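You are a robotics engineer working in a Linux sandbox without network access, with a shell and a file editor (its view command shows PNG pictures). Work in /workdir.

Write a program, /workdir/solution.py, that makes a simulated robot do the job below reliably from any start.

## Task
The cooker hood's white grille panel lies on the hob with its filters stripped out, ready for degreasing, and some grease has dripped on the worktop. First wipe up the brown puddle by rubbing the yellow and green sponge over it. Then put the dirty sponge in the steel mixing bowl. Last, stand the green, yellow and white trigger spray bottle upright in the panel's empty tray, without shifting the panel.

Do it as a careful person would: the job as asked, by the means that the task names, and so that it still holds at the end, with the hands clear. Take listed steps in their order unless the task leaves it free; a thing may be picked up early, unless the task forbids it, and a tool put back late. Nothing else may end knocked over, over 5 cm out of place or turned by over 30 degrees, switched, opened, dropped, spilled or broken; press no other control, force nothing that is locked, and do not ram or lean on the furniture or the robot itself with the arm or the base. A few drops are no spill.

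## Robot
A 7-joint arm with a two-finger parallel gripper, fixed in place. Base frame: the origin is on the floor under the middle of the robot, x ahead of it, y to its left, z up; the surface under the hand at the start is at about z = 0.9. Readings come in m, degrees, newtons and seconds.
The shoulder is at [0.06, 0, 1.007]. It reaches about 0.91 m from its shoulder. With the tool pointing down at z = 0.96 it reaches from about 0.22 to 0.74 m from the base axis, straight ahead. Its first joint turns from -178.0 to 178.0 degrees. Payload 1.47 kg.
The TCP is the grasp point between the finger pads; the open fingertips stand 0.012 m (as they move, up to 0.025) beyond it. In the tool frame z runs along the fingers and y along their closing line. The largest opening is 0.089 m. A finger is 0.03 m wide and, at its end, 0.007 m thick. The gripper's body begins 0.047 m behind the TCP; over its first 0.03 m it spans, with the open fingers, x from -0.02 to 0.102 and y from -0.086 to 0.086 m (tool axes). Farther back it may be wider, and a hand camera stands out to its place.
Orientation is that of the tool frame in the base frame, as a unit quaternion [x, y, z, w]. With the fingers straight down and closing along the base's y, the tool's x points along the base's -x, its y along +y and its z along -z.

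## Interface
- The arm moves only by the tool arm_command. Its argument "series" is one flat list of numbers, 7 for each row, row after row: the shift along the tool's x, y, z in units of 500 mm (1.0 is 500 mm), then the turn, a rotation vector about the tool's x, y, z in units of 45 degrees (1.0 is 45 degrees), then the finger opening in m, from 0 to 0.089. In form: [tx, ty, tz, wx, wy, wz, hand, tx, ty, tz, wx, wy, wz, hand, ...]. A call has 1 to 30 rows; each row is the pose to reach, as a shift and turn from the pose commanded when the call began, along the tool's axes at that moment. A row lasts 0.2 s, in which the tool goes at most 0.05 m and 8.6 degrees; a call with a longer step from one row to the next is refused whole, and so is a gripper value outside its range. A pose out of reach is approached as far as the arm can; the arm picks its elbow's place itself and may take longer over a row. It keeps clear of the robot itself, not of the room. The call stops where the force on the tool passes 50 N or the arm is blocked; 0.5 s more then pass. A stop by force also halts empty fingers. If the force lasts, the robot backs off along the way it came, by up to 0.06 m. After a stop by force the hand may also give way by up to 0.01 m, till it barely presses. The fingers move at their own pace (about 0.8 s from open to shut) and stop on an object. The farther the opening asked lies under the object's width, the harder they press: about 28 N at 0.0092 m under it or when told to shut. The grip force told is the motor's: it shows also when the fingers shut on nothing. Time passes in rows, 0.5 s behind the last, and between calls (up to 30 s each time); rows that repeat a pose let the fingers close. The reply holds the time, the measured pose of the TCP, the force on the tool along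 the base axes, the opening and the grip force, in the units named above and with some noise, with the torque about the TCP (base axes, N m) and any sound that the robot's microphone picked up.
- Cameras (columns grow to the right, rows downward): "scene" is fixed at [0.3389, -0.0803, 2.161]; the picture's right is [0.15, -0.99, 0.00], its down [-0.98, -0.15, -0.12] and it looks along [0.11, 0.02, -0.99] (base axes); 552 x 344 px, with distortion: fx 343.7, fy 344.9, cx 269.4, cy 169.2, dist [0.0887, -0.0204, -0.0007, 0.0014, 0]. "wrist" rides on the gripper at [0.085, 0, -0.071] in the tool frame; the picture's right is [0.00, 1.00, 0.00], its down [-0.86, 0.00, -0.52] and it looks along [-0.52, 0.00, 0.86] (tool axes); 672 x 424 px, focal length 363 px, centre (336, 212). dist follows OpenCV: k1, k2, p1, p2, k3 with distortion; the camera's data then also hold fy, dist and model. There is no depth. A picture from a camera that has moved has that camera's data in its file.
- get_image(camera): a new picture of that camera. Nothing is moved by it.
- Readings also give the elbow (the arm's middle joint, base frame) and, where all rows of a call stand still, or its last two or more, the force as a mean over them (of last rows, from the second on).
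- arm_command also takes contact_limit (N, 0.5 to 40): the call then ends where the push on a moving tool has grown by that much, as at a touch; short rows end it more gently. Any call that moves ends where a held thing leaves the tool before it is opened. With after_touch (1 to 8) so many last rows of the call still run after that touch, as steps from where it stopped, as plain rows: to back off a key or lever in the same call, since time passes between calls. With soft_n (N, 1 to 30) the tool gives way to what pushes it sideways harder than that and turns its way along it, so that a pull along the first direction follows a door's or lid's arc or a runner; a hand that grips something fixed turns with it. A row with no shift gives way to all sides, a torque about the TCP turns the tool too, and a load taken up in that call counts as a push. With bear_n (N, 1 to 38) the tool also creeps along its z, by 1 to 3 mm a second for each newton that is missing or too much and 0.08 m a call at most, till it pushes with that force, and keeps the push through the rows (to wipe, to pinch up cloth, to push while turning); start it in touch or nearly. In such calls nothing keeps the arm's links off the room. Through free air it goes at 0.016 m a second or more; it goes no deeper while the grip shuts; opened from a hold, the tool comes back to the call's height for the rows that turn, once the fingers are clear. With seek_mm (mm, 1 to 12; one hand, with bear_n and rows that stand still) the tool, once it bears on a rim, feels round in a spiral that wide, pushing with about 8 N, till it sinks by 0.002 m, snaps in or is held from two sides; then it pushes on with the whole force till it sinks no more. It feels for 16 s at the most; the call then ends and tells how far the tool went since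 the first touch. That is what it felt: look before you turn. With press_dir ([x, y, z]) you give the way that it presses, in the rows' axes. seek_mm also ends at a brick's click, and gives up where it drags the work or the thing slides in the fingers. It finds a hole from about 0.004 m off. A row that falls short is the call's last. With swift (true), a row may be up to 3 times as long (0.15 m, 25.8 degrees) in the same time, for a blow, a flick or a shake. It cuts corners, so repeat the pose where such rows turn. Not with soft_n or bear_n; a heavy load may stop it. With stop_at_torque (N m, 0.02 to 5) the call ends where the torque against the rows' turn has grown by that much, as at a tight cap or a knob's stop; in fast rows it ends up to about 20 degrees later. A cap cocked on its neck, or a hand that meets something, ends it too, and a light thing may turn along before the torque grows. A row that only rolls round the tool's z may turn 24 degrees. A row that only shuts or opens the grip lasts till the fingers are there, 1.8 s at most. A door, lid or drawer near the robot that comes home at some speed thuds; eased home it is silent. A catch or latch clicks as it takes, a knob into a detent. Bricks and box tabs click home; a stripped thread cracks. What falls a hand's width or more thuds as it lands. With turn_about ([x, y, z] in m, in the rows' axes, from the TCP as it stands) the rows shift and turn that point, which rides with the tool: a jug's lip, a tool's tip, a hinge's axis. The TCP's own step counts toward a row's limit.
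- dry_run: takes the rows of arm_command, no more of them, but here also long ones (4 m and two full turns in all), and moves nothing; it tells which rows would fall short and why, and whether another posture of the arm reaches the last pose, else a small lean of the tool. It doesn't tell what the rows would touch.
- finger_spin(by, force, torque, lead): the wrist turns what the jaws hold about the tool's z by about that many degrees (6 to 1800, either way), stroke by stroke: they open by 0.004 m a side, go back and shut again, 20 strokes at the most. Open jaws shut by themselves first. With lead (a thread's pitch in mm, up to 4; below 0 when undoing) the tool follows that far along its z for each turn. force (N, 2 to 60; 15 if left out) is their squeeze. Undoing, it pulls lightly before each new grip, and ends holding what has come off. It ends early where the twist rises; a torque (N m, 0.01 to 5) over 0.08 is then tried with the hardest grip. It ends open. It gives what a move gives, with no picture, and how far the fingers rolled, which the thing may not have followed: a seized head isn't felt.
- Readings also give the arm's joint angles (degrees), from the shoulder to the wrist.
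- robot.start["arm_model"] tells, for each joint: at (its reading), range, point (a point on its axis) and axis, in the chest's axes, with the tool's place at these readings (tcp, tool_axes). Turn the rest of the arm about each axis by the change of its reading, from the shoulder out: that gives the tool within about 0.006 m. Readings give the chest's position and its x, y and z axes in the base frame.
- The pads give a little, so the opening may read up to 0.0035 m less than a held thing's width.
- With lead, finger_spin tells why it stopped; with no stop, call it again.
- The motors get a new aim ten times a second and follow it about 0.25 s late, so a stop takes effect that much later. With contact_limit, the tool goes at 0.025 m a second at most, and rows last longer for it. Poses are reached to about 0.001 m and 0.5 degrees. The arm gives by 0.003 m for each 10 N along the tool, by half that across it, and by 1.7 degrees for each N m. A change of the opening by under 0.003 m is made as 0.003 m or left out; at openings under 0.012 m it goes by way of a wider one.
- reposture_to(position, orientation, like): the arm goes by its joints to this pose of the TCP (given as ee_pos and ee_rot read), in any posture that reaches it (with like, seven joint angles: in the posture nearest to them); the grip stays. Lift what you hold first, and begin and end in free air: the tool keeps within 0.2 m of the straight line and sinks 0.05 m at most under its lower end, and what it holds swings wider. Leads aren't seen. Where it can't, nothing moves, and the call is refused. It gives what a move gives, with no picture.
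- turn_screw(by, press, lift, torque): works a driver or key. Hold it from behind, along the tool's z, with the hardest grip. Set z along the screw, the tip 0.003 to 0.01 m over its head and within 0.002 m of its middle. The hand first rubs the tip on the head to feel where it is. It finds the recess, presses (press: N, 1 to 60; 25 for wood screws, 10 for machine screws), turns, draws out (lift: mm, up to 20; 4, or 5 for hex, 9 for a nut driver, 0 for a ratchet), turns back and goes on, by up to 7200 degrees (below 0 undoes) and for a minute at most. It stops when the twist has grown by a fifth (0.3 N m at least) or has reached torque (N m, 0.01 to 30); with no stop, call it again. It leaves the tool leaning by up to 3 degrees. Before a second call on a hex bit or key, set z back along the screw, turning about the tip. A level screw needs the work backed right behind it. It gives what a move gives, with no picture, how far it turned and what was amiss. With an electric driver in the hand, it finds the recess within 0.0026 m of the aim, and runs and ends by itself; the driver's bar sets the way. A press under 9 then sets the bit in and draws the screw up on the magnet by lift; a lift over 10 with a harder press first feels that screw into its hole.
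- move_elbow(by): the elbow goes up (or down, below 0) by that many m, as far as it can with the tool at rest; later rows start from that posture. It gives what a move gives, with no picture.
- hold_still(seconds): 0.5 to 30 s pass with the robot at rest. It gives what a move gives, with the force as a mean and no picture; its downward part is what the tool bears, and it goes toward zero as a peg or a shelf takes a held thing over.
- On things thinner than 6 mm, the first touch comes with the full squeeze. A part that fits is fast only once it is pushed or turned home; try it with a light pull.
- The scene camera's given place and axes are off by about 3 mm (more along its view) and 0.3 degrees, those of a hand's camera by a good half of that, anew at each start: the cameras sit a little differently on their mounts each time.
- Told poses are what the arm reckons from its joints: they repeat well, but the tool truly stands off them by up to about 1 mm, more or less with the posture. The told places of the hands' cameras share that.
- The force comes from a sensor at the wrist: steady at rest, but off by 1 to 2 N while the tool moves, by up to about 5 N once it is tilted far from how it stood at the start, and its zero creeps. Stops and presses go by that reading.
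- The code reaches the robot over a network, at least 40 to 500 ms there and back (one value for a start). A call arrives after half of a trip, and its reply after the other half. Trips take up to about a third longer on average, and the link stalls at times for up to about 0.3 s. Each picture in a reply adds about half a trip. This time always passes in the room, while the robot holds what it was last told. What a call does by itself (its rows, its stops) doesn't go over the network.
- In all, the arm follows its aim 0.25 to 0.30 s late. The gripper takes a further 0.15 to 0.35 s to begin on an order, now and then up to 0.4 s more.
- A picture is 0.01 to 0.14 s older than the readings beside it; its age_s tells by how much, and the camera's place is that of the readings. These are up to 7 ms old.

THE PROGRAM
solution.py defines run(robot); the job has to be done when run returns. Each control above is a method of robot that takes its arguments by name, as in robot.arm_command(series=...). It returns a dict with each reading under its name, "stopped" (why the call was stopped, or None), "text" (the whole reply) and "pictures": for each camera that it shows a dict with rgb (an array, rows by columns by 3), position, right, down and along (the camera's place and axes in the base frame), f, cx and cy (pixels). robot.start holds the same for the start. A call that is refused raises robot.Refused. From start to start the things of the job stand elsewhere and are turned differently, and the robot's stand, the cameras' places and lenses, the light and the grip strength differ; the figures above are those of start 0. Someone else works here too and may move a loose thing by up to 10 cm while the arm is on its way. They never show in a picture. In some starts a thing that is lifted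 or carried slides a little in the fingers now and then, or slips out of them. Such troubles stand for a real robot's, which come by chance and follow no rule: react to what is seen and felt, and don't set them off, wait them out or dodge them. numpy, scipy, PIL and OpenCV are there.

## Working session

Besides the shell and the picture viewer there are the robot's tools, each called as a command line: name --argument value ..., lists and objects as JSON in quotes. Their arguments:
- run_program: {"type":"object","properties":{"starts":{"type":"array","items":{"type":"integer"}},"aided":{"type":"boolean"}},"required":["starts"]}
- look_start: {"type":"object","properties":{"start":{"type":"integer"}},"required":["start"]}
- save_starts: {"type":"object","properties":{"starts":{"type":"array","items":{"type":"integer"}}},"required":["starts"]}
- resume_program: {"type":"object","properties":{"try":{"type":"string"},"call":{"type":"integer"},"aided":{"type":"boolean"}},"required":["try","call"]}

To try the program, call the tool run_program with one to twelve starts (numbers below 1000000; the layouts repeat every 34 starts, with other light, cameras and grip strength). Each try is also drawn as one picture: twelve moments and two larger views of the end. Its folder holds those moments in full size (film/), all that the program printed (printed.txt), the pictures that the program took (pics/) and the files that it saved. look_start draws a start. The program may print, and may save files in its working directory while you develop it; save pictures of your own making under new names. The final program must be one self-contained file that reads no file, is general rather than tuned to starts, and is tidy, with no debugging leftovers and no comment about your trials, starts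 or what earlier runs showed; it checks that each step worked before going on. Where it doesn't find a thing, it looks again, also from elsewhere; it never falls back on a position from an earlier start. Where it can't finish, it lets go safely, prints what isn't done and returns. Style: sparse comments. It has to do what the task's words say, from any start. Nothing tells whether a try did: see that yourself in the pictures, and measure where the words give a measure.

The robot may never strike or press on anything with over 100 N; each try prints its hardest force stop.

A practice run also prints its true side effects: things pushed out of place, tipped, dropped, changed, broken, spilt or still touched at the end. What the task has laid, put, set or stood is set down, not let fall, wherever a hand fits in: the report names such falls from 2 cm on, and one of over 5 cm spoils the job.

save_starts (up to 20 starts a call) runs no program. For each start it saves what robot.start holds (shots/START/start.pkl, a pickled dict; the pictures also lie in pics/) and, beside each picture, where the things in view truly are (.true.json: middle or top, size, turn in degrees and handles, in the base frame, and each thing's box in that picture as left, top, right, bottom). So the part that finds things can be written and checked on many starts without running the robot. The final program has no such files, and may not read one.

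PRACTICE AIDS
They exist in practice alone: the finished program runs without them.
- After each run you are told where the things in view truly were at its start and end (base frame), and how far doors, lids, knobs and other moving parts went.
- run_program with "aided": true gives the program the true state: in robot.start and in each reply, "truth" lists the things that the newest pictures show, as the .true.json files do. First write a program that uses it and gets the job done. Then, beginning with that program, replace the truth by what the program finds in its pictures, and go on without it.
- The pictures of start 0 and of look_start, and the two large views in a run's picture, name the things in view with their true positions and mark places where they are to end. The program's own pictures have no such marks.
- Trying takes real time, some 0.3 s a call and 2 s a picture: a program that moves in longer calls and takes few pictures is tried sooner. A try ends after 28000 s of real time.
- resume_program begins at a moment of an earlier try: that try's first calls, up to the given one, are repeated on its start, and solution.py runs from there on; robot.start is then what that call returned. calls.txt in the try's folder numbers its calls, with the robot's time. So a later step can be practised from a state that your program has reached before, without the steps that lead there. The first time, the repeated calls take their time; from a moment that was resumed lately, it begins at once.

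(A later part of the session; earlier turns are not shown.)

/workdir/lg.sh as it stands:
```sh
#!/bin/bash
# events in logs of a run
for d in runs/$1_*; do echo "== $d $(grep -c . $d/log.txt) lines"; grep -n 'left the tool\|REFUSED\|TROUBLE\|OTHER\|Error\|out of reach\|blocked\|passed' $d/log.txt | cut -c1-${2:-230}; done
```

run_program --starts '[1012,1013,1014,1015,1016,1017,1018,1019,1020,1021,1022,1023]'

```text
start 1012: the program ran to its end; ended at 109 s after 53 calls; force stops 0; side effects: none; picture: runs/032_start1012/film.png
truly, at the start (base frame, m): sponge middle [0.352, 0.189, 0.916]; steel mixing bowl middle [0.44, -0.292, 0.962], turned -5.0 degrees; degreaser spray bottle middle [0.672, -0.381, 1.019], turned 137.0 degrees; grille panel tray top [0.81, 0.0, 0.947], turned -90.0 degrees; oven mode dial middle [0.297, 0.142, 0.806], turned to 0.0 degrees (shut 0.0, open 270.0)
truly, at the end (base frame, m): sponge middle [0.434, -0.297, 0.921]; steel mixing bowl middle [0.44, -0.292, 0.962], turned -5.0 degrees; degreaser spray bottle middle [0.823, 0.0, 1.067], turned -172.0 degrees; grille panel tray top [0.81, 0.0, 0.947], turned -90.0 degrees; spray trigger middle [0.847, 0.003, 1.153], turned to -0.0 degrees (shut 0.0, open 20.0); large burner cap middle [0.735, 0.135, 0.924], turned -90.0 degrees; small burner cap middle [0.735, -0.078, 0.924], turned -90.0 degrees; hood grille panel middle [0.832, 0.0, 0.998], turned -90.0 degrees; left pan support middle [0.85, 0.134, 0.925], turned -90.0 degrees; right pan support middle [0.848, -0.083, 0.925], turned -90.0 degrees; medium burner cap middle [0.96, 0.135, 0.924], turned -90.0 degrees; medium burner cap middle [0.96, -0.078, 0.924], turned -90.0 degrees; front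 right knob middle [0.743, -0.262, 0.92], turned to 0.0 degrees (shut 0.0, open 170.0); back left knob middle [0.821, -0.262, 0.92], turned to 0.0 degrees (shut 0.0, open 170.0); right slide bolt middle [1.039, 0.244, 1.038], slid to 0.0 (shut 0.0, open 0.012); back right knob middle [0.899, -0.262, 0.92], turned to 0.0 degrees (shut 0.0, open 170.0)
truly, parts that move: oven mode dial turns from 0 (shut) to 270 (open) degrees: 0 at the start, 0 to 0 on the way, 0 at the end; oven temperature dial turns from 0 (shut) to 260 (open) degrees: 0 at the start, 0 to 0 on the way, 0 at the end; top drawer unit drawer slides from 0 (shut) to 475 (open) mm: 0 at the start, 0 to 0 on the way, 0 at the end; spray trigger turns from 0 (shut) to 20 (open) degrees: -0 at the start, -0 to -0 on the way, -0 at the end; kitchen door turns from 0 (shut) to 90 (open) degrees: 90 at the start, 90 to 90 on the way, 90 at the end; back left knob turns from 0 (shut) to 170 (open) degrees: 0 at the start, 0 to 0 on the way, 0 at the end; back right knob turns from 0 (shut) to 170 (open) degrees: 0 at the start, 0 to 0 on the way, 0 at the end; left slide bolt slides from 0 (shut) to 12 (open) mm: 0 at the start, 0 to 0 on the way, 0 at the end

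start 1013: the program ran to its end; ended at 119 s after 53 calls; force stops 0; side effects: none; picture: runs/032_start1013/film.png
truly, at the start (base frame, m): sponge middle [0.434, 0.315, 0.916]; steel mixing bowl middle [0.402, -0.378, 0.962], turned 169.0 degrees; degreaser spray bottle middle [0.759, -0.419, 1.019], turned 19.0 degrees; grille panel tray top [0.76, 0.0, 0.947], turned -90.0 degrees; front left knob middle [0.615, -0.262, 0.92], turned to 0.0 degrees (shut 0.0, open 170.0); oven temperature dial middle [0.247, -0.198, 0.806], turned to 0.0 degrees (shut 0.0, open 260.0)
truly, at the end (base frame, m): sponge middle [0.388, -0.381, 0.925]; steel mixing bowl middle [0.402, -0.378, 0.962], turned 169.0 degrees; degreaser spray bottle middle [0.755, -0.008, 1.067], turned 54.0 degrees; grille panel tray top [0.76, 0.0, 0.947], turned -90.0 degrees; spray trigger middle [0.741, -0.028, 1.153], turned to -0.0 degrees (shut 0.0, open 20.0); small burner cap middle [0.685, -0.078, 0.924], turned -90.0 degrees; large burner cap middle [0.685, 0.135, 0.924], turned -90.0 degrees; hood grille panel middle [0.782, 0.0, 0.998], turned -90.0 degrees; right pan support middle [0.798, -0.083, 0.925], turned -90.0 degrees; left pan support middle [0.8, 0.134, 0.925], turned -90.0 degrees; front left knob middle [0.615, -0.262, 0.92], turned to 0.0 degrees (shut 0.0, open 170.0); front right knob middle [0.693, -0.262, 0.92], turned to 0.0 degrees (shut 0.0, open 170.0); medium burner cap middle [0.91, -0.078, 0.924], turned -90.0 degrees; medium burner cap middle [0.91, 0.135, 0.924], turned -90.0 degrees; back left knob middle [0.771, -0.262, 0.92], turned to 0.0 degrees (shut 0.0, open 170.0); back right knob middle [0.849, -0.262, 0.92], turned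 to 0.0 degrees (shut 0.0, open 170.0)
truly, parts that move: front left knob turns from 0 (shut) to 170 (open) degrees: 0 at the start, 0 to 0 on the way, 0 at the end; oven temperature dial turns from 0 (shut) to 260 (open) degrees: 0 at the start, 0 to 0 on the way, 0 at the end; oven mode dial turns from 0 (shut) to 270 (open) degrees: 0 at the start, 0 to 0 on the way, 0 at the end; front right knob turns from 0 (shut) to 170 (open) degrees: 0 at the start, 0 to 0 on the way, 0 at the end; kitchen door turns from 0 (shut) to 90 (open) degrees: 90 at the start, 90 to 90 on the way, 90 at the end; back left knob turns from 0 (shut) to 170 (open) degrees: 0 at the start, 0 to 0 on the way, 0 at the end; back right knob turns from 0 (shut) to 170 (open) degrees: 0 at the start, 0 to 0 on the way, 0 at the end; spray trigger turns from 0 (shut) to 20 (open) degrees: -0 at the start, -0 to -0 on the way, -0 at the end

start 1014: the program ran to its end; ended at 97 s after 52 calls; force stops 0; side effects: none; picture: runs/032_start1014/film.png
truly, at the start (base frame, m): sponge middle [0.48, 0.345, 0.916]; steel mixing bowl middle [0.392, -0.189, 0.962], turned -78.0 degrees; degreaser spray bottle middle [0.687, -0.39, 1.019], turned 76.0 degrees; grille panel tray top [0.76, 0.0, 0.947], turned -90.0 degrees
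truly, at the end (base frame, m): sponge middle [0.382, -0.202, 0.926]; steel mixing bowl middle [0.392, -0.189, 0.962], turned -79.0 degrees; degreaser spray bottle middle [0.76, -0.019, 1.067], turned 82.0 degrees; grille panel tray top [0.76, 0.0, 0.947], turned -90.0 degrees; spray trigger middle [0.756, -0.043, 1.153], turned to -0.0 degrees (shut 0.0, open 20.0); small burner cap middle [0.685, -0.078, 0.924], turned -90.0 degrees; hood grille panel middle [0.782, 0.0, 0.998], turned -90.0 degrees; right pan support middle [0.799, -0.083, 0.925], turned -90.0 degrees; large burner cap middle [0.685, 0.135, 0.924], turned -90.0 degrees; left pan support middle [0.8, 0.135, 0.925], turned -90.0 degrees; medium burner cap middle [0.91, -0.078, 0.924], turned -90.0 degrees; medium burner cap middle [0.91, 0.135, 0.924], turned -90.0 degrees; left slide bolt middle [0.989, -0.244, 1.038], slid to 0.0 (shut 0.0, open 0.012)
truly, parts that move: top drawer unit drawer slides from 0 (shut) to 475 (open) mm: 0 at the start, 0 to 0 on the way, 0 at the end; oven mode dial turns from 0 (shut) to 270 (open) degrees: 0 at the start, 0 to 0 on the way, 0 at the end; second drawer unit drawer slides from 0 (shut) to 475 (open) mm: 0 at the start, 0 to 0 on the way, 0 at the end; kitchen door turns from 0 (shut) to 90 (open) degrees: 90 at the start, 90 to 90 on the way, 90 at the end; spray trigger turns from 0 (shut) to 20 (open) degrees: -0 at the start, -0 to -0 on the way, -0 at the end; front left knob turns from 0 (shut) to 170 (open) degrees: 0 at the start, 0 to 0 on the way, 0 at the end; front right knob turns from 0 (shut) to 170 (open) degrees: 0 at the start, 0 to 0 on the way, 0 at the end; back left knob turns from 0 (shut) to 170 (open) degrees: 0 at the start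, 0 to 0 on the way, 0 at the end

start 1015: the program ran to its end; ended at 128 s after 60 calls; force stops 0; side effects: none; picture: runs/032_start1015/film.png
truly, at the start (base frame, m): sponge middle [0.704, 0.038, 0.916]; steel mixing bowl middle [0.247, -0.395, 0.962], turned -45.0 degrees; degreaser spray bottle middle [0.29, -0.823, 1.019], turned -61.0 degrees; grille panel tray top [0.679, -0.467, 0.947], turned -135.0 degrees; oven temperature dial middle [0.176, -0.244, 0.806], turned to 0.0 degrees (shut 0.0, open 260.0)
truly, at the end (base frame, m): sponge middle [0.241, -0.39, 0.922]; steel mixing bowl middle [0.247, -0.395, 0.962], turned -45.0 degrees; degreaser spray bottle middle [0.655, -0.443, 1.067], turned -49.0 degrees; spray trigger middle [0.639, -0.425, 1.153], turned to -0.0 degrees (shut 0.0, open 20.0); small burner cap middle [0.571, -0.469, 0.924], turned -135.0 degrees; hood grille panel middle [0.695, -0.481, 0.998], turned -135.0 degrees; right pan support middle [0.647, -0.553, 0.925], turned -135.0 degrees; large burner cap middle [0.721, -0.318, 0.924], turned -135.0 degrees; left pan support middle [0.802, -0.4, 0.925], turned -135.0 degrees; front left knob middle [0.391, -0.549, 0.92], turned to 0.0 degrees (shut 0.0, open 170.0); front right knob middle [0.446, -0.604, 0.92], turned to 0.0 degrees (shut 0.0, open 170.0); medium burner cap middle [0.73, -0.628, 0.924], turned -135.0 degrees; medium burner cap middle [0.88, -0.477, 0.924], turned -135.0 degrees; back right knob middle [0.557, -0.715, 0.92], turned to 0.0 degrees (shut 0.0, open 170.0); left slide bolt middle [0.667, -0.8, 1.038], slid to 0.0 (shut 0.0, open 0.012); right slide bolt middle [1.014, -0.456, 1.038], slid to 0.0 (shut 0.0,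 open 0.012)
truly, parts that move: oven temperature dial turns from 0 (shut) to 260 (open) degrees: 0 at the start, 0 to 0 on the way, 0 at the end; oven mode dial turns from 0 (shut) to 270 (open) degrees: 0 at the start, 0 to 0 on the way, 0 at the end; top drawer unit drawer slides from 0 (shut) to 475 (open) mm: 0 at the start, 0 to 0 on the way, 0 at the end; second drawer unit drawer slides from 0 (shut) to 475 (open) mm: 0 at the start, 0 to 0 on the way, 0 at the end; kitchen door turns from 0 (shut) to 90 (open) degrees: 90 at the start, 90 to 90 on the way, 90 at the end; spray trigger turns from 0 (shut) to 20 (open) degrees: -0 at the start, -0 to -0 on the way, -0 at the end; back right knob turns from 0 (shut) to 170 (open) degrees: 0 at the start, 0 to 0 on the way, 0 at the end; back left knob turns from 0 (shut) to 170 (open) degrees: 0 at the start, 0 to 0 on the way, 0 at the end

start 1016: the program ran to its end; ended at 108 s after 54 calls; force stops 0; side effects: none; picture: runs/032_start1016/film.png
truly, at the start (base frame, m): sponge middle [0.405, 0.415, 0.916]; steel mixing bowl middle [0.385, -0.143, 0.962], turned -10.0 degrees; degreaser spray bottle middle [0.755, -0.385, 1.019], turned 170.0 degrees; grille panel tray top [0.76, 0.0, 0.947], turned -90.0 degrees
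truly, at the end (base frame, m): sponge middle [0.377, -0.144, 0.921]; steel mixing bowl middle [0.385, -0.143, 0.962], turned -10.0 degrees; degreaser spray bottle middle [0.764, -0.002, 1.067], turned 180.0 degrees; grille panel tray top [0.76, 0.0, 0.947], turned -90.0 degrees; small burner cap middle [0.685, -0.078, 0.924], turned -90.0 degrees; hood grille panel middle [0.782, 0.0, 0.998], turned -90.0 degrees; right pan support middle [0.798, -0.083, 0.925], turned -90.0 degrees; large burner cap middle [0.685, 0.135, 0.924], turned -90.0 degrees; left pan support middle [0.8, 0.134, 0.925], turned -90.0 degrees; medium burner cap middle [0.91, -0.078, 0.924], turned -90.0 degrees; medium burner cap middle [0.91, 0.135, 0.924], turned -90.0 degrees; left slide bolt middle [0.989, -0.244, 1.038], slid to 0.0 (shut 0.0, open 0.012)
truly, parts that move: oven mode dial turns from 0 (shut) to 270 (open) degrees: 0 at the start, 0 to 0 on the way, 0 at the end; top drawer unit drawer slides from 0 (shut) to 475 (open) mm: 0 at the start, 0 to 0 on the way, 0 at the end; second drawer unit drawer slides from 0 (shut) to 475 (open) mm: 0 at the start, 0 to 0 on the way, 0 at the end; oven temperature dial turns from 0 (shut) to 260 (open) degrees: 0 at the start, 0 to 0 on the way, 0 at the end; oven door turns from 0 (shut) to 88 (open) degrees: -0 at the start, -0 to -0 on the way, -0 at the end; kitchen door turns from 0 (shut) to 90 (open) degrees: 90 at the start, 90 to 90 on the way, 90 at the end; front left knob turns from 0 (shut) to 170 (open) degrees: 0 at the start, 0 to 0 on the way, 0 at the end; front right knob turns from 0 (shut) to 170 (open) degrees: 0 at the start, 0 to 0 on the way, 0 at the end

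start 1017: the program ran to its end; ended at 118 s after 64 calls; force stops 0; side effects: none; picture: runs/032_start1017/film.png
truly, at the start (base frame, m): sponge middle [0.782, 0.238, 0.916]; steel mixing bowl middle [0.39, -0.234, 0.962], turned 144.0 degrees; degreaser spray bottle middle [0.462, -0.752, 1.019], turned -117.0 degrees; grille panel tray top [0.75, -0.396, 0.947], turned -135.0 degrees
truly, at the end (base frame, m): sponge middle [0.373, -0.232, 0.926]; steel mixing bowl middle [0.39, -0.234, 0.962], turned 144.0 degrees; degreaser spray bottle middle [0.746, -0.395, 1.067], turned -105.0 degrees; grille panel tray top [0.75, -0.396, 0.947], turned -135.0 degrees; spray trigger middle [0.752, -0.371, 1.153], turned to -0.0 degrees (shut 0.0, open 20.0); small burner cap middle [0.641, -0.398, 0.924], turned -135.0 degrees; large burner cap middle [0.792, -0.247, 0.924], turned -135.0 degrees; hood grille panel middle [0.765, -0.411, 0.998], turned -135.0 degrees; right pan support middle [0.718, -0.482, 0.925], turned -135.0 degrees; left pan support middle [0.873, -0.329, 0.925], turned -135.0 degrees; medium burner cap middle [0.8, -0.557, 0.924], turned -135.0 degrees; back left knob middle [0.572, -0.589, 0.92], turned to 0.0 degrees (shut 0.0, open 170.0); medium burner cap middle [0.951, -0.407, 0.924], turned -135.0 degrees; back right knob middle [0.627, -0.644, 0.92], turned to 0.0 degrees (shut 0.0, open 170.0); right slide bolt middle [1.084, -0.385, 1.038], slid to 0.0 (shut 0.0, open 0.012); left slide bolt middle [0.739, -0.73, 1.038], slid to -0.0 (shut 0.0, open 0.012)
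truly, parts that move: oven mode dial turns from 0 (shut) to 270 (open) degrees: 0 at the start, 0 to 0 on the way, 0 at the end; top drawer unit drawer slides from 0 (shut) to 475 (open) mm: 0 at the start, 0 to 0 on the way, 0 at the end; second drawer unit drawer slides from 0 (shut) to 475 (open) mm: 0 at the start, 0 to 0 on the way, 0 at the end; oven temperature dial turns from 0 (shut) to 260 (open) degrees: 0 at the start, 0 to 0 on the way, 0 at the end; spray trigger turns from 0 (shut) to 20 (open) degrees: -0 at the start, -0 to -0 on the way, -0 at the end; kitchen door turns from 0 (shut) to 90 (open) degrees: 90 at the start, 90 to 90 on the way, 90 at the end; back left knob turns from 0 (shut) to 170 (open) degrees: 0 at the start, 0 to 0 on the way, 0 at the end; back right knob turns from 0 (shut) to 170 (open) degrees: 0 at the start, 0 to 0 on the way, 0 at the end

start 1018: the program ran to its end; ended at 124 s after 54 calls; force stops 0; side effects: none; picture: runs/032_start1018/film.png
truly, at the start (base frame, m): sponge middle [0.375, 0.325, 0.916]; steel mixing bowl middle [0.41, -0.13, 0.962], turned -90.0 degrees; degreaser spray bottle middle [0.612, -0.328, 1.019], turned 72.0 degrees; grille panel tray top [0.76, 0.05, 0.947], turned -90.0 degrees; spray trigger middle [0.604, -0.351, 1.105], turned to -0.0 degrees (shut 0.0, open 20.0)
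truly, at the end (base frame, m): sponge middle [0.397, -0.136, 0.924]; steel mixing bowl middle [0.41, -0.13, 0.962], turned -90.0 degrees; degreaser spray bottle middle [0.763, 0.042, 1.067], turned 105.0 degrees; grille panel tray top [0.76, 0.05, 0.947], turned -90.0 degrees; spray trigger middle [0.769, 0.018, 1.153], turned to -0.0 degrees (shut 0.0, open 20.0); small burner cap middle [0.685, -0.028, 0.924], turned -90.0 degrees; right pan support middle [0.798, -0.033, 0.925], turned -90.0 degrees; hood grille panel middle [0.782, 0.05, 0.998], turned -90.0 degrees; medium burner cap middle [0.91, -0.028, 0.924], turned -90.0 degrees; large burner cap middle [0.685, 0.185, 0.924], turned -90.0 degrees; left pan support middle [0.8, 0.185, 0.925], turned -90.0 degrees; medium burner cap middle [0.91, 0.185, 0.924], turned -90.0 degrees
truly, parts that move: spray trigger turns from 0 (shut) to 20 (open) degrees: -0 at the start, -0 to -0 on the way, -0 at the end; oven mode dial turns from 0 (shut) to 270 (open) degrees: 0 at the start, 0 to 0 on the way, 0 at the end; top drawer unit drawer slides from 0 (shut) to 475 (open) mm: 0 at the start, 0 to 0 on the way, 0 at the end; oven temperature dial turns from 0 (shut) to 260 (open) degrees: 0 at the start, 0 to 0 on the way, 0 at the end; kitchen door turns from 0 (shut) to 90 (open) degrees: 90 at the start, 90 to 90 on the way, 90 at the end; front left knob turns from 0 (shut) to 170 (open) degrees: 0 at the start, 0 to 0 on the way, 0 at the end; front right knob turns from 0 (shut) to 170 (open) degrees: 0 at the start, 0 to 0 on the way, 0 at the end; back left knob turns from 0 (shut) to 170 (open) degrees: 0 at the start, 0 to 0 on the way, 0 at the end

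start 1019: the program ran to its end; ended at 103 s after 53 calls; force stops 0; side effects: none; picture: runs/032_start1019/film.png
truly, at the start (base frame, m): sponge middle [0.506, 0.277, 0.916]; steel mixing bowl middle [0.433, -0.419, 0.962], turned 163.0 degrees; degreaser spray bottle middle [0.771, -0.407, 1.019], turned 77.0 degrees; grille panel tray top [0.81, -0.05, 0.947], turned -90.0 degrees
truly, at the end (base frame, m): sponge middle [0.418, -0.423, 0.925]; steel mixing bowl middle [0.433, -0.419, 0.962], turned 163.0 degrees; degreaser spray bottle middle [0.813, -0.054, 1.067], turned 117.0 degrees; grille panel tray top [0.81, -0.05, 0.947], turned -90.0 degrees; spray trigger middle [0.824, -0.076, 1.153], turned to -0.0 degrees (shut 0.0, open 20.0); large burner cap middle [0.735, 0.085, 0.924], turned -90.0 degrees; small burner cap middle [0.735, -0.128, 0.924], turned -90.0 degrees; hood grille panel middle [0.832, -0.05, 0.998], turned -90.0 degrees; left pan support middle [0.85, 0.084, 0.925], turned -90.0 degrees; right pan support middle [0.848, -0.133, 0.925], turned -90.0 degrees; medium burner cap middle [0.96, 0.085, 0.924], turned -90.0 degrees; front right knob middle [0.743, -0.312, 0.92], turned to 0.0 degrees (shut 0.0, open 170.0); back left knob middle [0.821, -0.312, 0.92], turned to 0.0 degrees (shut 0.0, open 170.0); right slide bolt middle [1.039, 0.194, 1.038], slid to 0.0 (shut 0.0, open 0.012); back right knob middle [0.899, -0.312, 0.92], turned to 0.0 degrees (shut 0.0, open 170.0)
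truly, parts that move: top drawer unit drawer slides from 0 (shut) to 475 (open) mm: 0 at the start, 0 to 0 on the way, 0 at the end; oven mode dial turns from 0 (shut) to 270 (open) degrees: 0 at the start, 0 to 0 on the way, 0 at the end; second drawer unit drawer slides from 0 (shut) to 475 (open) mm: 0 at the start, 0 to 0 on the way, 0 at the end; oven temperature dial turns from 0 (shut) to 260 (open) degrees: 0 at the start, 0 to 0 on the way, 0 at the end; kitchen door turns from 0 (shut) to 90 (open) degrees: 90 at the start, 90 to 90 on the way, 90 at the end; spray trigger turns from 0 (shut) to 20 (open) degrees: -0 at the start, -0 to -0 on the way, -0 at the end; back left knob turns from 0 (shut) to 170 (open) degrees: 0 at the start, 0 to 0 on the way, 0 at the end; back right knob turns from 0 (shut) to 170 (open) degrees: 0 at the start, 0 to 0 on the way, 0 at the end

start 1020: the program ran to its end; ended at 109 s after 54 calls; force stops 0; side effects: none; picture: runs/032_start1020/film.png
truly, at the start (base frame, m): sponge middle [0.338, 0.284, 0.916]; steel mixing bowl middle [0.391, -0.308, 0.962], turned -108.0 degrees; degreaser spray bottle middle [0.786, -0.45, 1.019], turned 101.0 degrees; grille panel tray top [0.76, 0.0, 0.947], turned -90.0 degrees
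truly, at the end (base frame, m): sponge middle [0.376, -0.309, 0.925]; steel mixing bowl middle [0.391, -0.308, 0.962], turned -108.0 degrees; degreaser spray bottle middle [0.763, -0.001, 1.067], turned 137.0 degrees; grille panel tray top [0.76, 0.0, 0.947], turned -90.0 degrees; spray trigger middle [0.78, -0.017, 1.153], turned to -0.0 degrees (shut 0.0, open 20.0); small burner cap middle [0.685, -0.078, 0.924], turned -90.0 degrees; large burner cap middle [0.685, 0.135, 0.924], turned -90.0 degrees; hood grille panel middle [0.782, 0.0, 0.998], turned -90.0 degrees; right pan support middle [0.798, -0.083, 0.925], turned -90.0 degrees; left pan support middle [0.8, 0.134, 0.925], turned -90.0 degrees; medium burner cap middle [0.91, -0.078, 0.924], turned -90.0 degrees; medium burner cap middle [0.91, 0.135, 0.924], turned -90.0 degrees; back left knob middle [0.771, -0.262, 0.92], turned to 0.0 degrees (shut 0.0, open 170.0); back right knob middle [0.849, -0.262, 0.92], turned to 0.0 degrees (shut 0.0, open 170.0); right slide bolt middle [0.989, 0.244, 1.038], slid to 0.0 (shut 0.0, open 0.012); left slide bolt middle [0.989, -0.244, 1.038], slid to 0.0 (shut 0.0, open 0.012)
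truly, parts that move: oven mode dial turns from 0 (shut) to 270 (open) degrees: 0 at the start, 0 to 0 on the way, 0 at the end; top drawer unit drawer slides from 0 (shut) to 475 (open) mm: 0 at the start, 0 to 0 on the way, 0 at the end; oven temperature dial turns from 0 (shut) to 260 (open) degrees: 0 at the start, 0 to 0 on the way, 0 at the end; kitchen door turns from 0 (shut) to 90 (open) degrees: 90 at the start, 90 to 90 on the way, 90 at the end; spray trigger turns from 0 (shut) to 20 (open) degrees: -0 at the start, -0 to -0 on the way, -0 at the end; back right knob turns from 0 (shut) to 170 (open) degrees: 0 at the start, 0 to 0 on the way, 0 at the end; left slide bolt slides from 0 (shut) to 12 (open) mm: 0 at the start, 0 to 0 on the way, 0 at the end; back left knob turns from 0 (shut) to 170 (open) degrees: 0 at the start, 0 to 0 on the way, 0 at the end

start 1021: the program ran to its end; ended at 121 s after 53 calls; force stops 0; side effects: none; picture: runs/032_start1021/film.png
truly, at the start (base frame, m): sponge middle [0.537, 0.207, 0.916]; steel mixing bowl middle [0.452, -0.161, 0.962], turned 5.0 degrees; degreaser spray bottle middle [0.74, -0.476, 1.019], turned 93.0 degrees; grille panel tray top [0.81, 0.0, 0.947], turned -90.0 degrees; oven mode dial middle [0.297, 0.142, 0.806], turned to 0.0 degrees (shut 0.0, open 270.0)
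truly, at the end (base frame, m): sponge middle [0.435, -0.161, 0.926]; steel mixing bowl middle [0.452, -0.161, 0.962], turned 5.0 degrees; degreaser spray bottle middle [0.811, -0.003, 1.067], turned 112.0 degrees; grille panel tray top [0.81, 0.0, 0.947], turned -90.0 degrees; spray trigger middle [0.82, -0.026, 1.153], turned to -0.0 degrees (shut 0.0, open 20.0); small burner cap middle [0.735, -0.078, 0.924], turned -90.0 degrees; hood grille panel middle [0.832, 0.0, 0.998], turned -90.0 degrees; right pan support middle [0.848, -0.083, 0.925], turned -90.0 degrees; large burner cap middle [0.735, 0.135, 0.924], turned -90.0 degrees; left pan support middle [0.85, 0.134, 0.925], turned -90.0 degrees; medium burner cap middle [0.96, -0.078, 0.924], turned -90.0 degrees; medium burner cap middle [0.96, 0.135, 0.924], turned -90.0 degrees; left slide bolt middle [1.039, -0.244, 1.038], slid to 0.0 (shut 0.0, open 0.012)
truly, parts that move: oven mode dial turns from 0 (shut) to 270 (open) degrees: 0 at the start, 0 to 0 on the way, 0 at the end; top drawer unit drawer slides from 0 (shut) to 475 (open) mm: 0 at the start, 0 to 0 on the way, 0 at the end; oven temperature dial turns from 0 (shut) to 260 (open) degrees: 0 at the start, 0 to 0 on the way, 0 at the end; kitchen door turns from 0 (shut) to 90 (open) degrees: 90 at the start, 90 to 90 on the way, 90 at the end; spray trigger turns from 0 (shut) to 20 (open) degrees: -0 at the start, -0 to -0 on the way, -0 at the end; front left knob turns from 0 (shut) to 170 (open) degrees: 0 at the start, 0 to 0 on the way, 0 at the end; front right knob turns from 0 (shut) to 170 (open) degrees: 0 at the start, 0 to 0 on the way, 0 at the end; back left knob turns from 0 (shut) to 170 (open) degrees: 0 at the start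, 0 to 0 on the way, 0 at the end

start 1022: the program ran to its end; ended at 127 s after 65 calls; force stops 0; side effects: none; picture: runs/032_start1022/film.png
truly, at the start (base frame, m): sponge middle [0.495, 0.661, 0.916]; steel mixing bowl middle [0.46, 0.07, 0.962], turned -90.0 degrees; degreaser spray bottle middle [0.749, -0.302, 1.019], turned -78.0 degrees; grille panel tray top [0.81, 0.25, 0.947], turned -90.0 degrees
truly, at the end (base frame, m): sponge middle [0.45, 0.06, 0.924]; steel mixing bowl middle [0.46, 0.07, 0.962], turned -90.0 degrees; degreaser spray bottle middle [0.803, 0.251, 1.067], turned -46.0 degrees; grille panel tray top [0.81, 0.25, 0.947], turned -90.0 degrees; spray trigger middle [0.786, 0.268, 1.153], turned to -0.0 degrees (shut 0.0, open 20.0); small burner cap middle [0.735, 0.172, 0.924], turned -90.0 degrees; large burner cap middle [0.735, 0.385, 0.924], turned -90.0 degrees; hood grille panel middle [0.832, 0.25, 0.998], turned -90.0 degrees; right pan support middle [0.849, 0.167, 0.925], turned -90.0 degrees; left pan support middle [0.85, 0.384, 0.925], turned -90.0 degrees; medium burner cap middle [0.96, 0.172, 0.924], turned -90.0 degrees; medium burner cap middle [0.96, 0.385, 0.924], turned -90.0 degrees; back right knob middle [0.899, -0.012, 0.92], turned to 0.0 degrees (shut 0.0, open 170.0); left slide bolt middle [1.039, 0.006, 1.038], slid to 0.0 (shut 0.0, open 0.012); right slide bolt middle [1.039, 0.494, 1.038], slid to -0.0 (shut 0.0, open 0.012)
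truly, parts that move: oven mode dial turns from 0 (shut) to 270 (open) degrees: 0 at the start, 0 to 0 on the way, 0 at the end; top drawer unit drawer slides from 0 (shut) to 475 (open) mm: 0 at the start, 0 to 0 on the way, 0 at the end; second drawer unit drawer slides from 0 (shut) to 475 (open) mm: 0 at the start, 0 to 0 on the way, 0 at the end; oven temperature dial turns from 0 (shut) to 260 (open) degrees: 0 at the start, 0 to 0 on the way, 0 at the end; spray trigger turns from 0 (shut) to 20 (open) degrees: -0 at the start, -0 to -0 on the way, -0 at the end; kitchen door turns from 0 (shut) to 90 (open) degrees: 90 at the start, 90 to 90 on the way, 90 at the end; back right knob turns from 0 (shut) to 170 (open) degrees: 0 at the start, 0 to 0 on the way, 0 at the end; left slide bolt slides from 0 (shut) to 12 (open) mm: 0 at the start, 0 to 0 on the way, 0 at the end

start 1023: the program ran to its end; ended at 144 s after 64 calls; force stops 0; side effects: none; picture: runs/032_start1023/film.png
truly, at the start (base frame, m): sponge middle [0.801, 0.244, 0.916]; steel mixing bowl middle [0.383, -0.194, 0.962], turned -143.0 degrees; degreaser spray bottle middle [0.503, -0.625, 1.019], turned -89.0 degrees; grille panel tray top [0.82, -0.254, 0.947], turned -135.0 degrees
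truly, at the end (base frame, m): sponge middle [0.378, -0.203, 0.923]; steel mixing bowl middle [0.383, -0.194, 0.962], turned -143.0 degrees; degreaser spray bottle middle [0.776, -0.234, 1.067], turned -52.0 degrees; spray trigger middle [0.761, -0.215, 1.153], turned to -0.0 degrees (shut 0.0, open 20.0); small burner cap middle [0.712, -0.257, 0.924], turned -135.0 degrees; front left knob middle [0.533, -0.337, 0.92], turned to 0.0 degrees (shut 0.0, open 170.0); right pan support middle [0.789, -0.34, 0.925], turned -135.0 degrees; hood grille panel middle [0.836, -0.27, 0.998], turned -135.0 degrees; front right knob middle [0.588, -0.392, 0.92], turned to 0.0 degrees (shut 0.0, open 170.0); large burner cap middle [0.863, -0.106, 0.924], turned -135.0 degrees; back left knob middle [0.643, -0.447, 0.92], turned to 0.0 degrees (shut 0.0, open 170.0); left pan support middle [0.944, -0.188, 0.925], turned -135.0 degrees; medium burner cap middle [0.871, -0.416, 0.924], turned -135.0 degrees; back right knob middle [0.698, -0.503, 0.92], turned to 0.0 degrees (shut 0.0, open 170.0); medium burner cap middle [1.022, -0.265, 0.924], turned -135.0 degrees; left slide bolt middle [0.81, -0.589, 1.038], slid to -0.0 (shut 0.0, open 0.012)
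truly, parts that move: oven mode dial turns from 0 (shut) to 270 (open) degrees: 0 at the start, 0 to 0 on the way, 0 at the end; top drawer unit drawer slides from 0 (shut) to 475 (open) mm: 0 at the start, 0 to 0 on the way, 0 at the end; oven temperature dial turns from 0 (shut) to 260 (open) degrees: 0 at the start, 0 to 0 on the way, 0 at the end; front left knob turns from 0 (shut) to 170 (open) degrees: 0 at the start, 0 to 0 on the way, 0 at the end; front right knob turns from 0 (shut) to 170 (open) degrees: 0 at the start, 0 to 0 on the way, 0 at the end; back left knob turns from 0 (shut) to 170 (open) degrees: 0 at the start, 0 to 0 on the way, 0 at the end; spray trigger turns from 0 (shut) to 20 (open) degrees: -0 at the start, -0 to -0 on the way, -0 at the end; back right knob turns from 0 (shut) to 170 (open) degrees: 0 at the start, 0 to 0 on the way, 0 at the end
```

```bash
cd /workdir && ./lg.sh 032 | head -120; wc -l src/*.py solution.py
```

```text
== runs/032_start1012 77 lines
== runs/032_start1013 77 lines
== runs/032_start1014 76 lines
== runs/032_start1015 84 lines
== runs/032_start1016 78 lines
== runs/032_start1017 92 lines
19:9 t19.2 c0.0 arm_c drag_sponge n3  p[0.658,0.079,1.004] F[0.5,-0.7,-0.8] M[0.1,0.03,0.04] w0.004 g0.6 q[-14,9,21,109,3,39,-14] stopped in row 3: the held thing left the tool; the commanded pose is now the measured one 
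== runs/032_start1018 78 lines
== runs/032_start1019 77 lines
== runs/032_start1020 78 lines
== runs/032_start1021 77 lines
== runs/032_start1022 93 lines
20:10 t21.5 c0.0 arm_c drag_sponge n3  p[0.41,0.483,1.009] F[0.3,-1.6,-0.2] M[0.22,0.02,0.05] w0.004 g0.0 q[1,12,56,110,-15,40,7] stopped in row 3: the held thing left the tool; the commanded pose is now the measured one 
== runs/032_start1023 92 lines
19:9 t20.8 c0.0 arm_c drag_sponge n3  p[0.643,0.144,1.006] F[0.2,0.0,-0.5] M[0.02,-0.01,0.01] w0.0036 g0.4 q[60,12,-49,109,17,40,-16] stopped in row 3: the held thing left the tool; the commanded pose is now the measured one 
    52 src/a_head.py
   436 src/b_see.py
   194 src/c_model.py
   154 src/d_move.py
   655 src/e_job.py
    42 src/z_debug.py
  1533 solution.py
  3066 total
```

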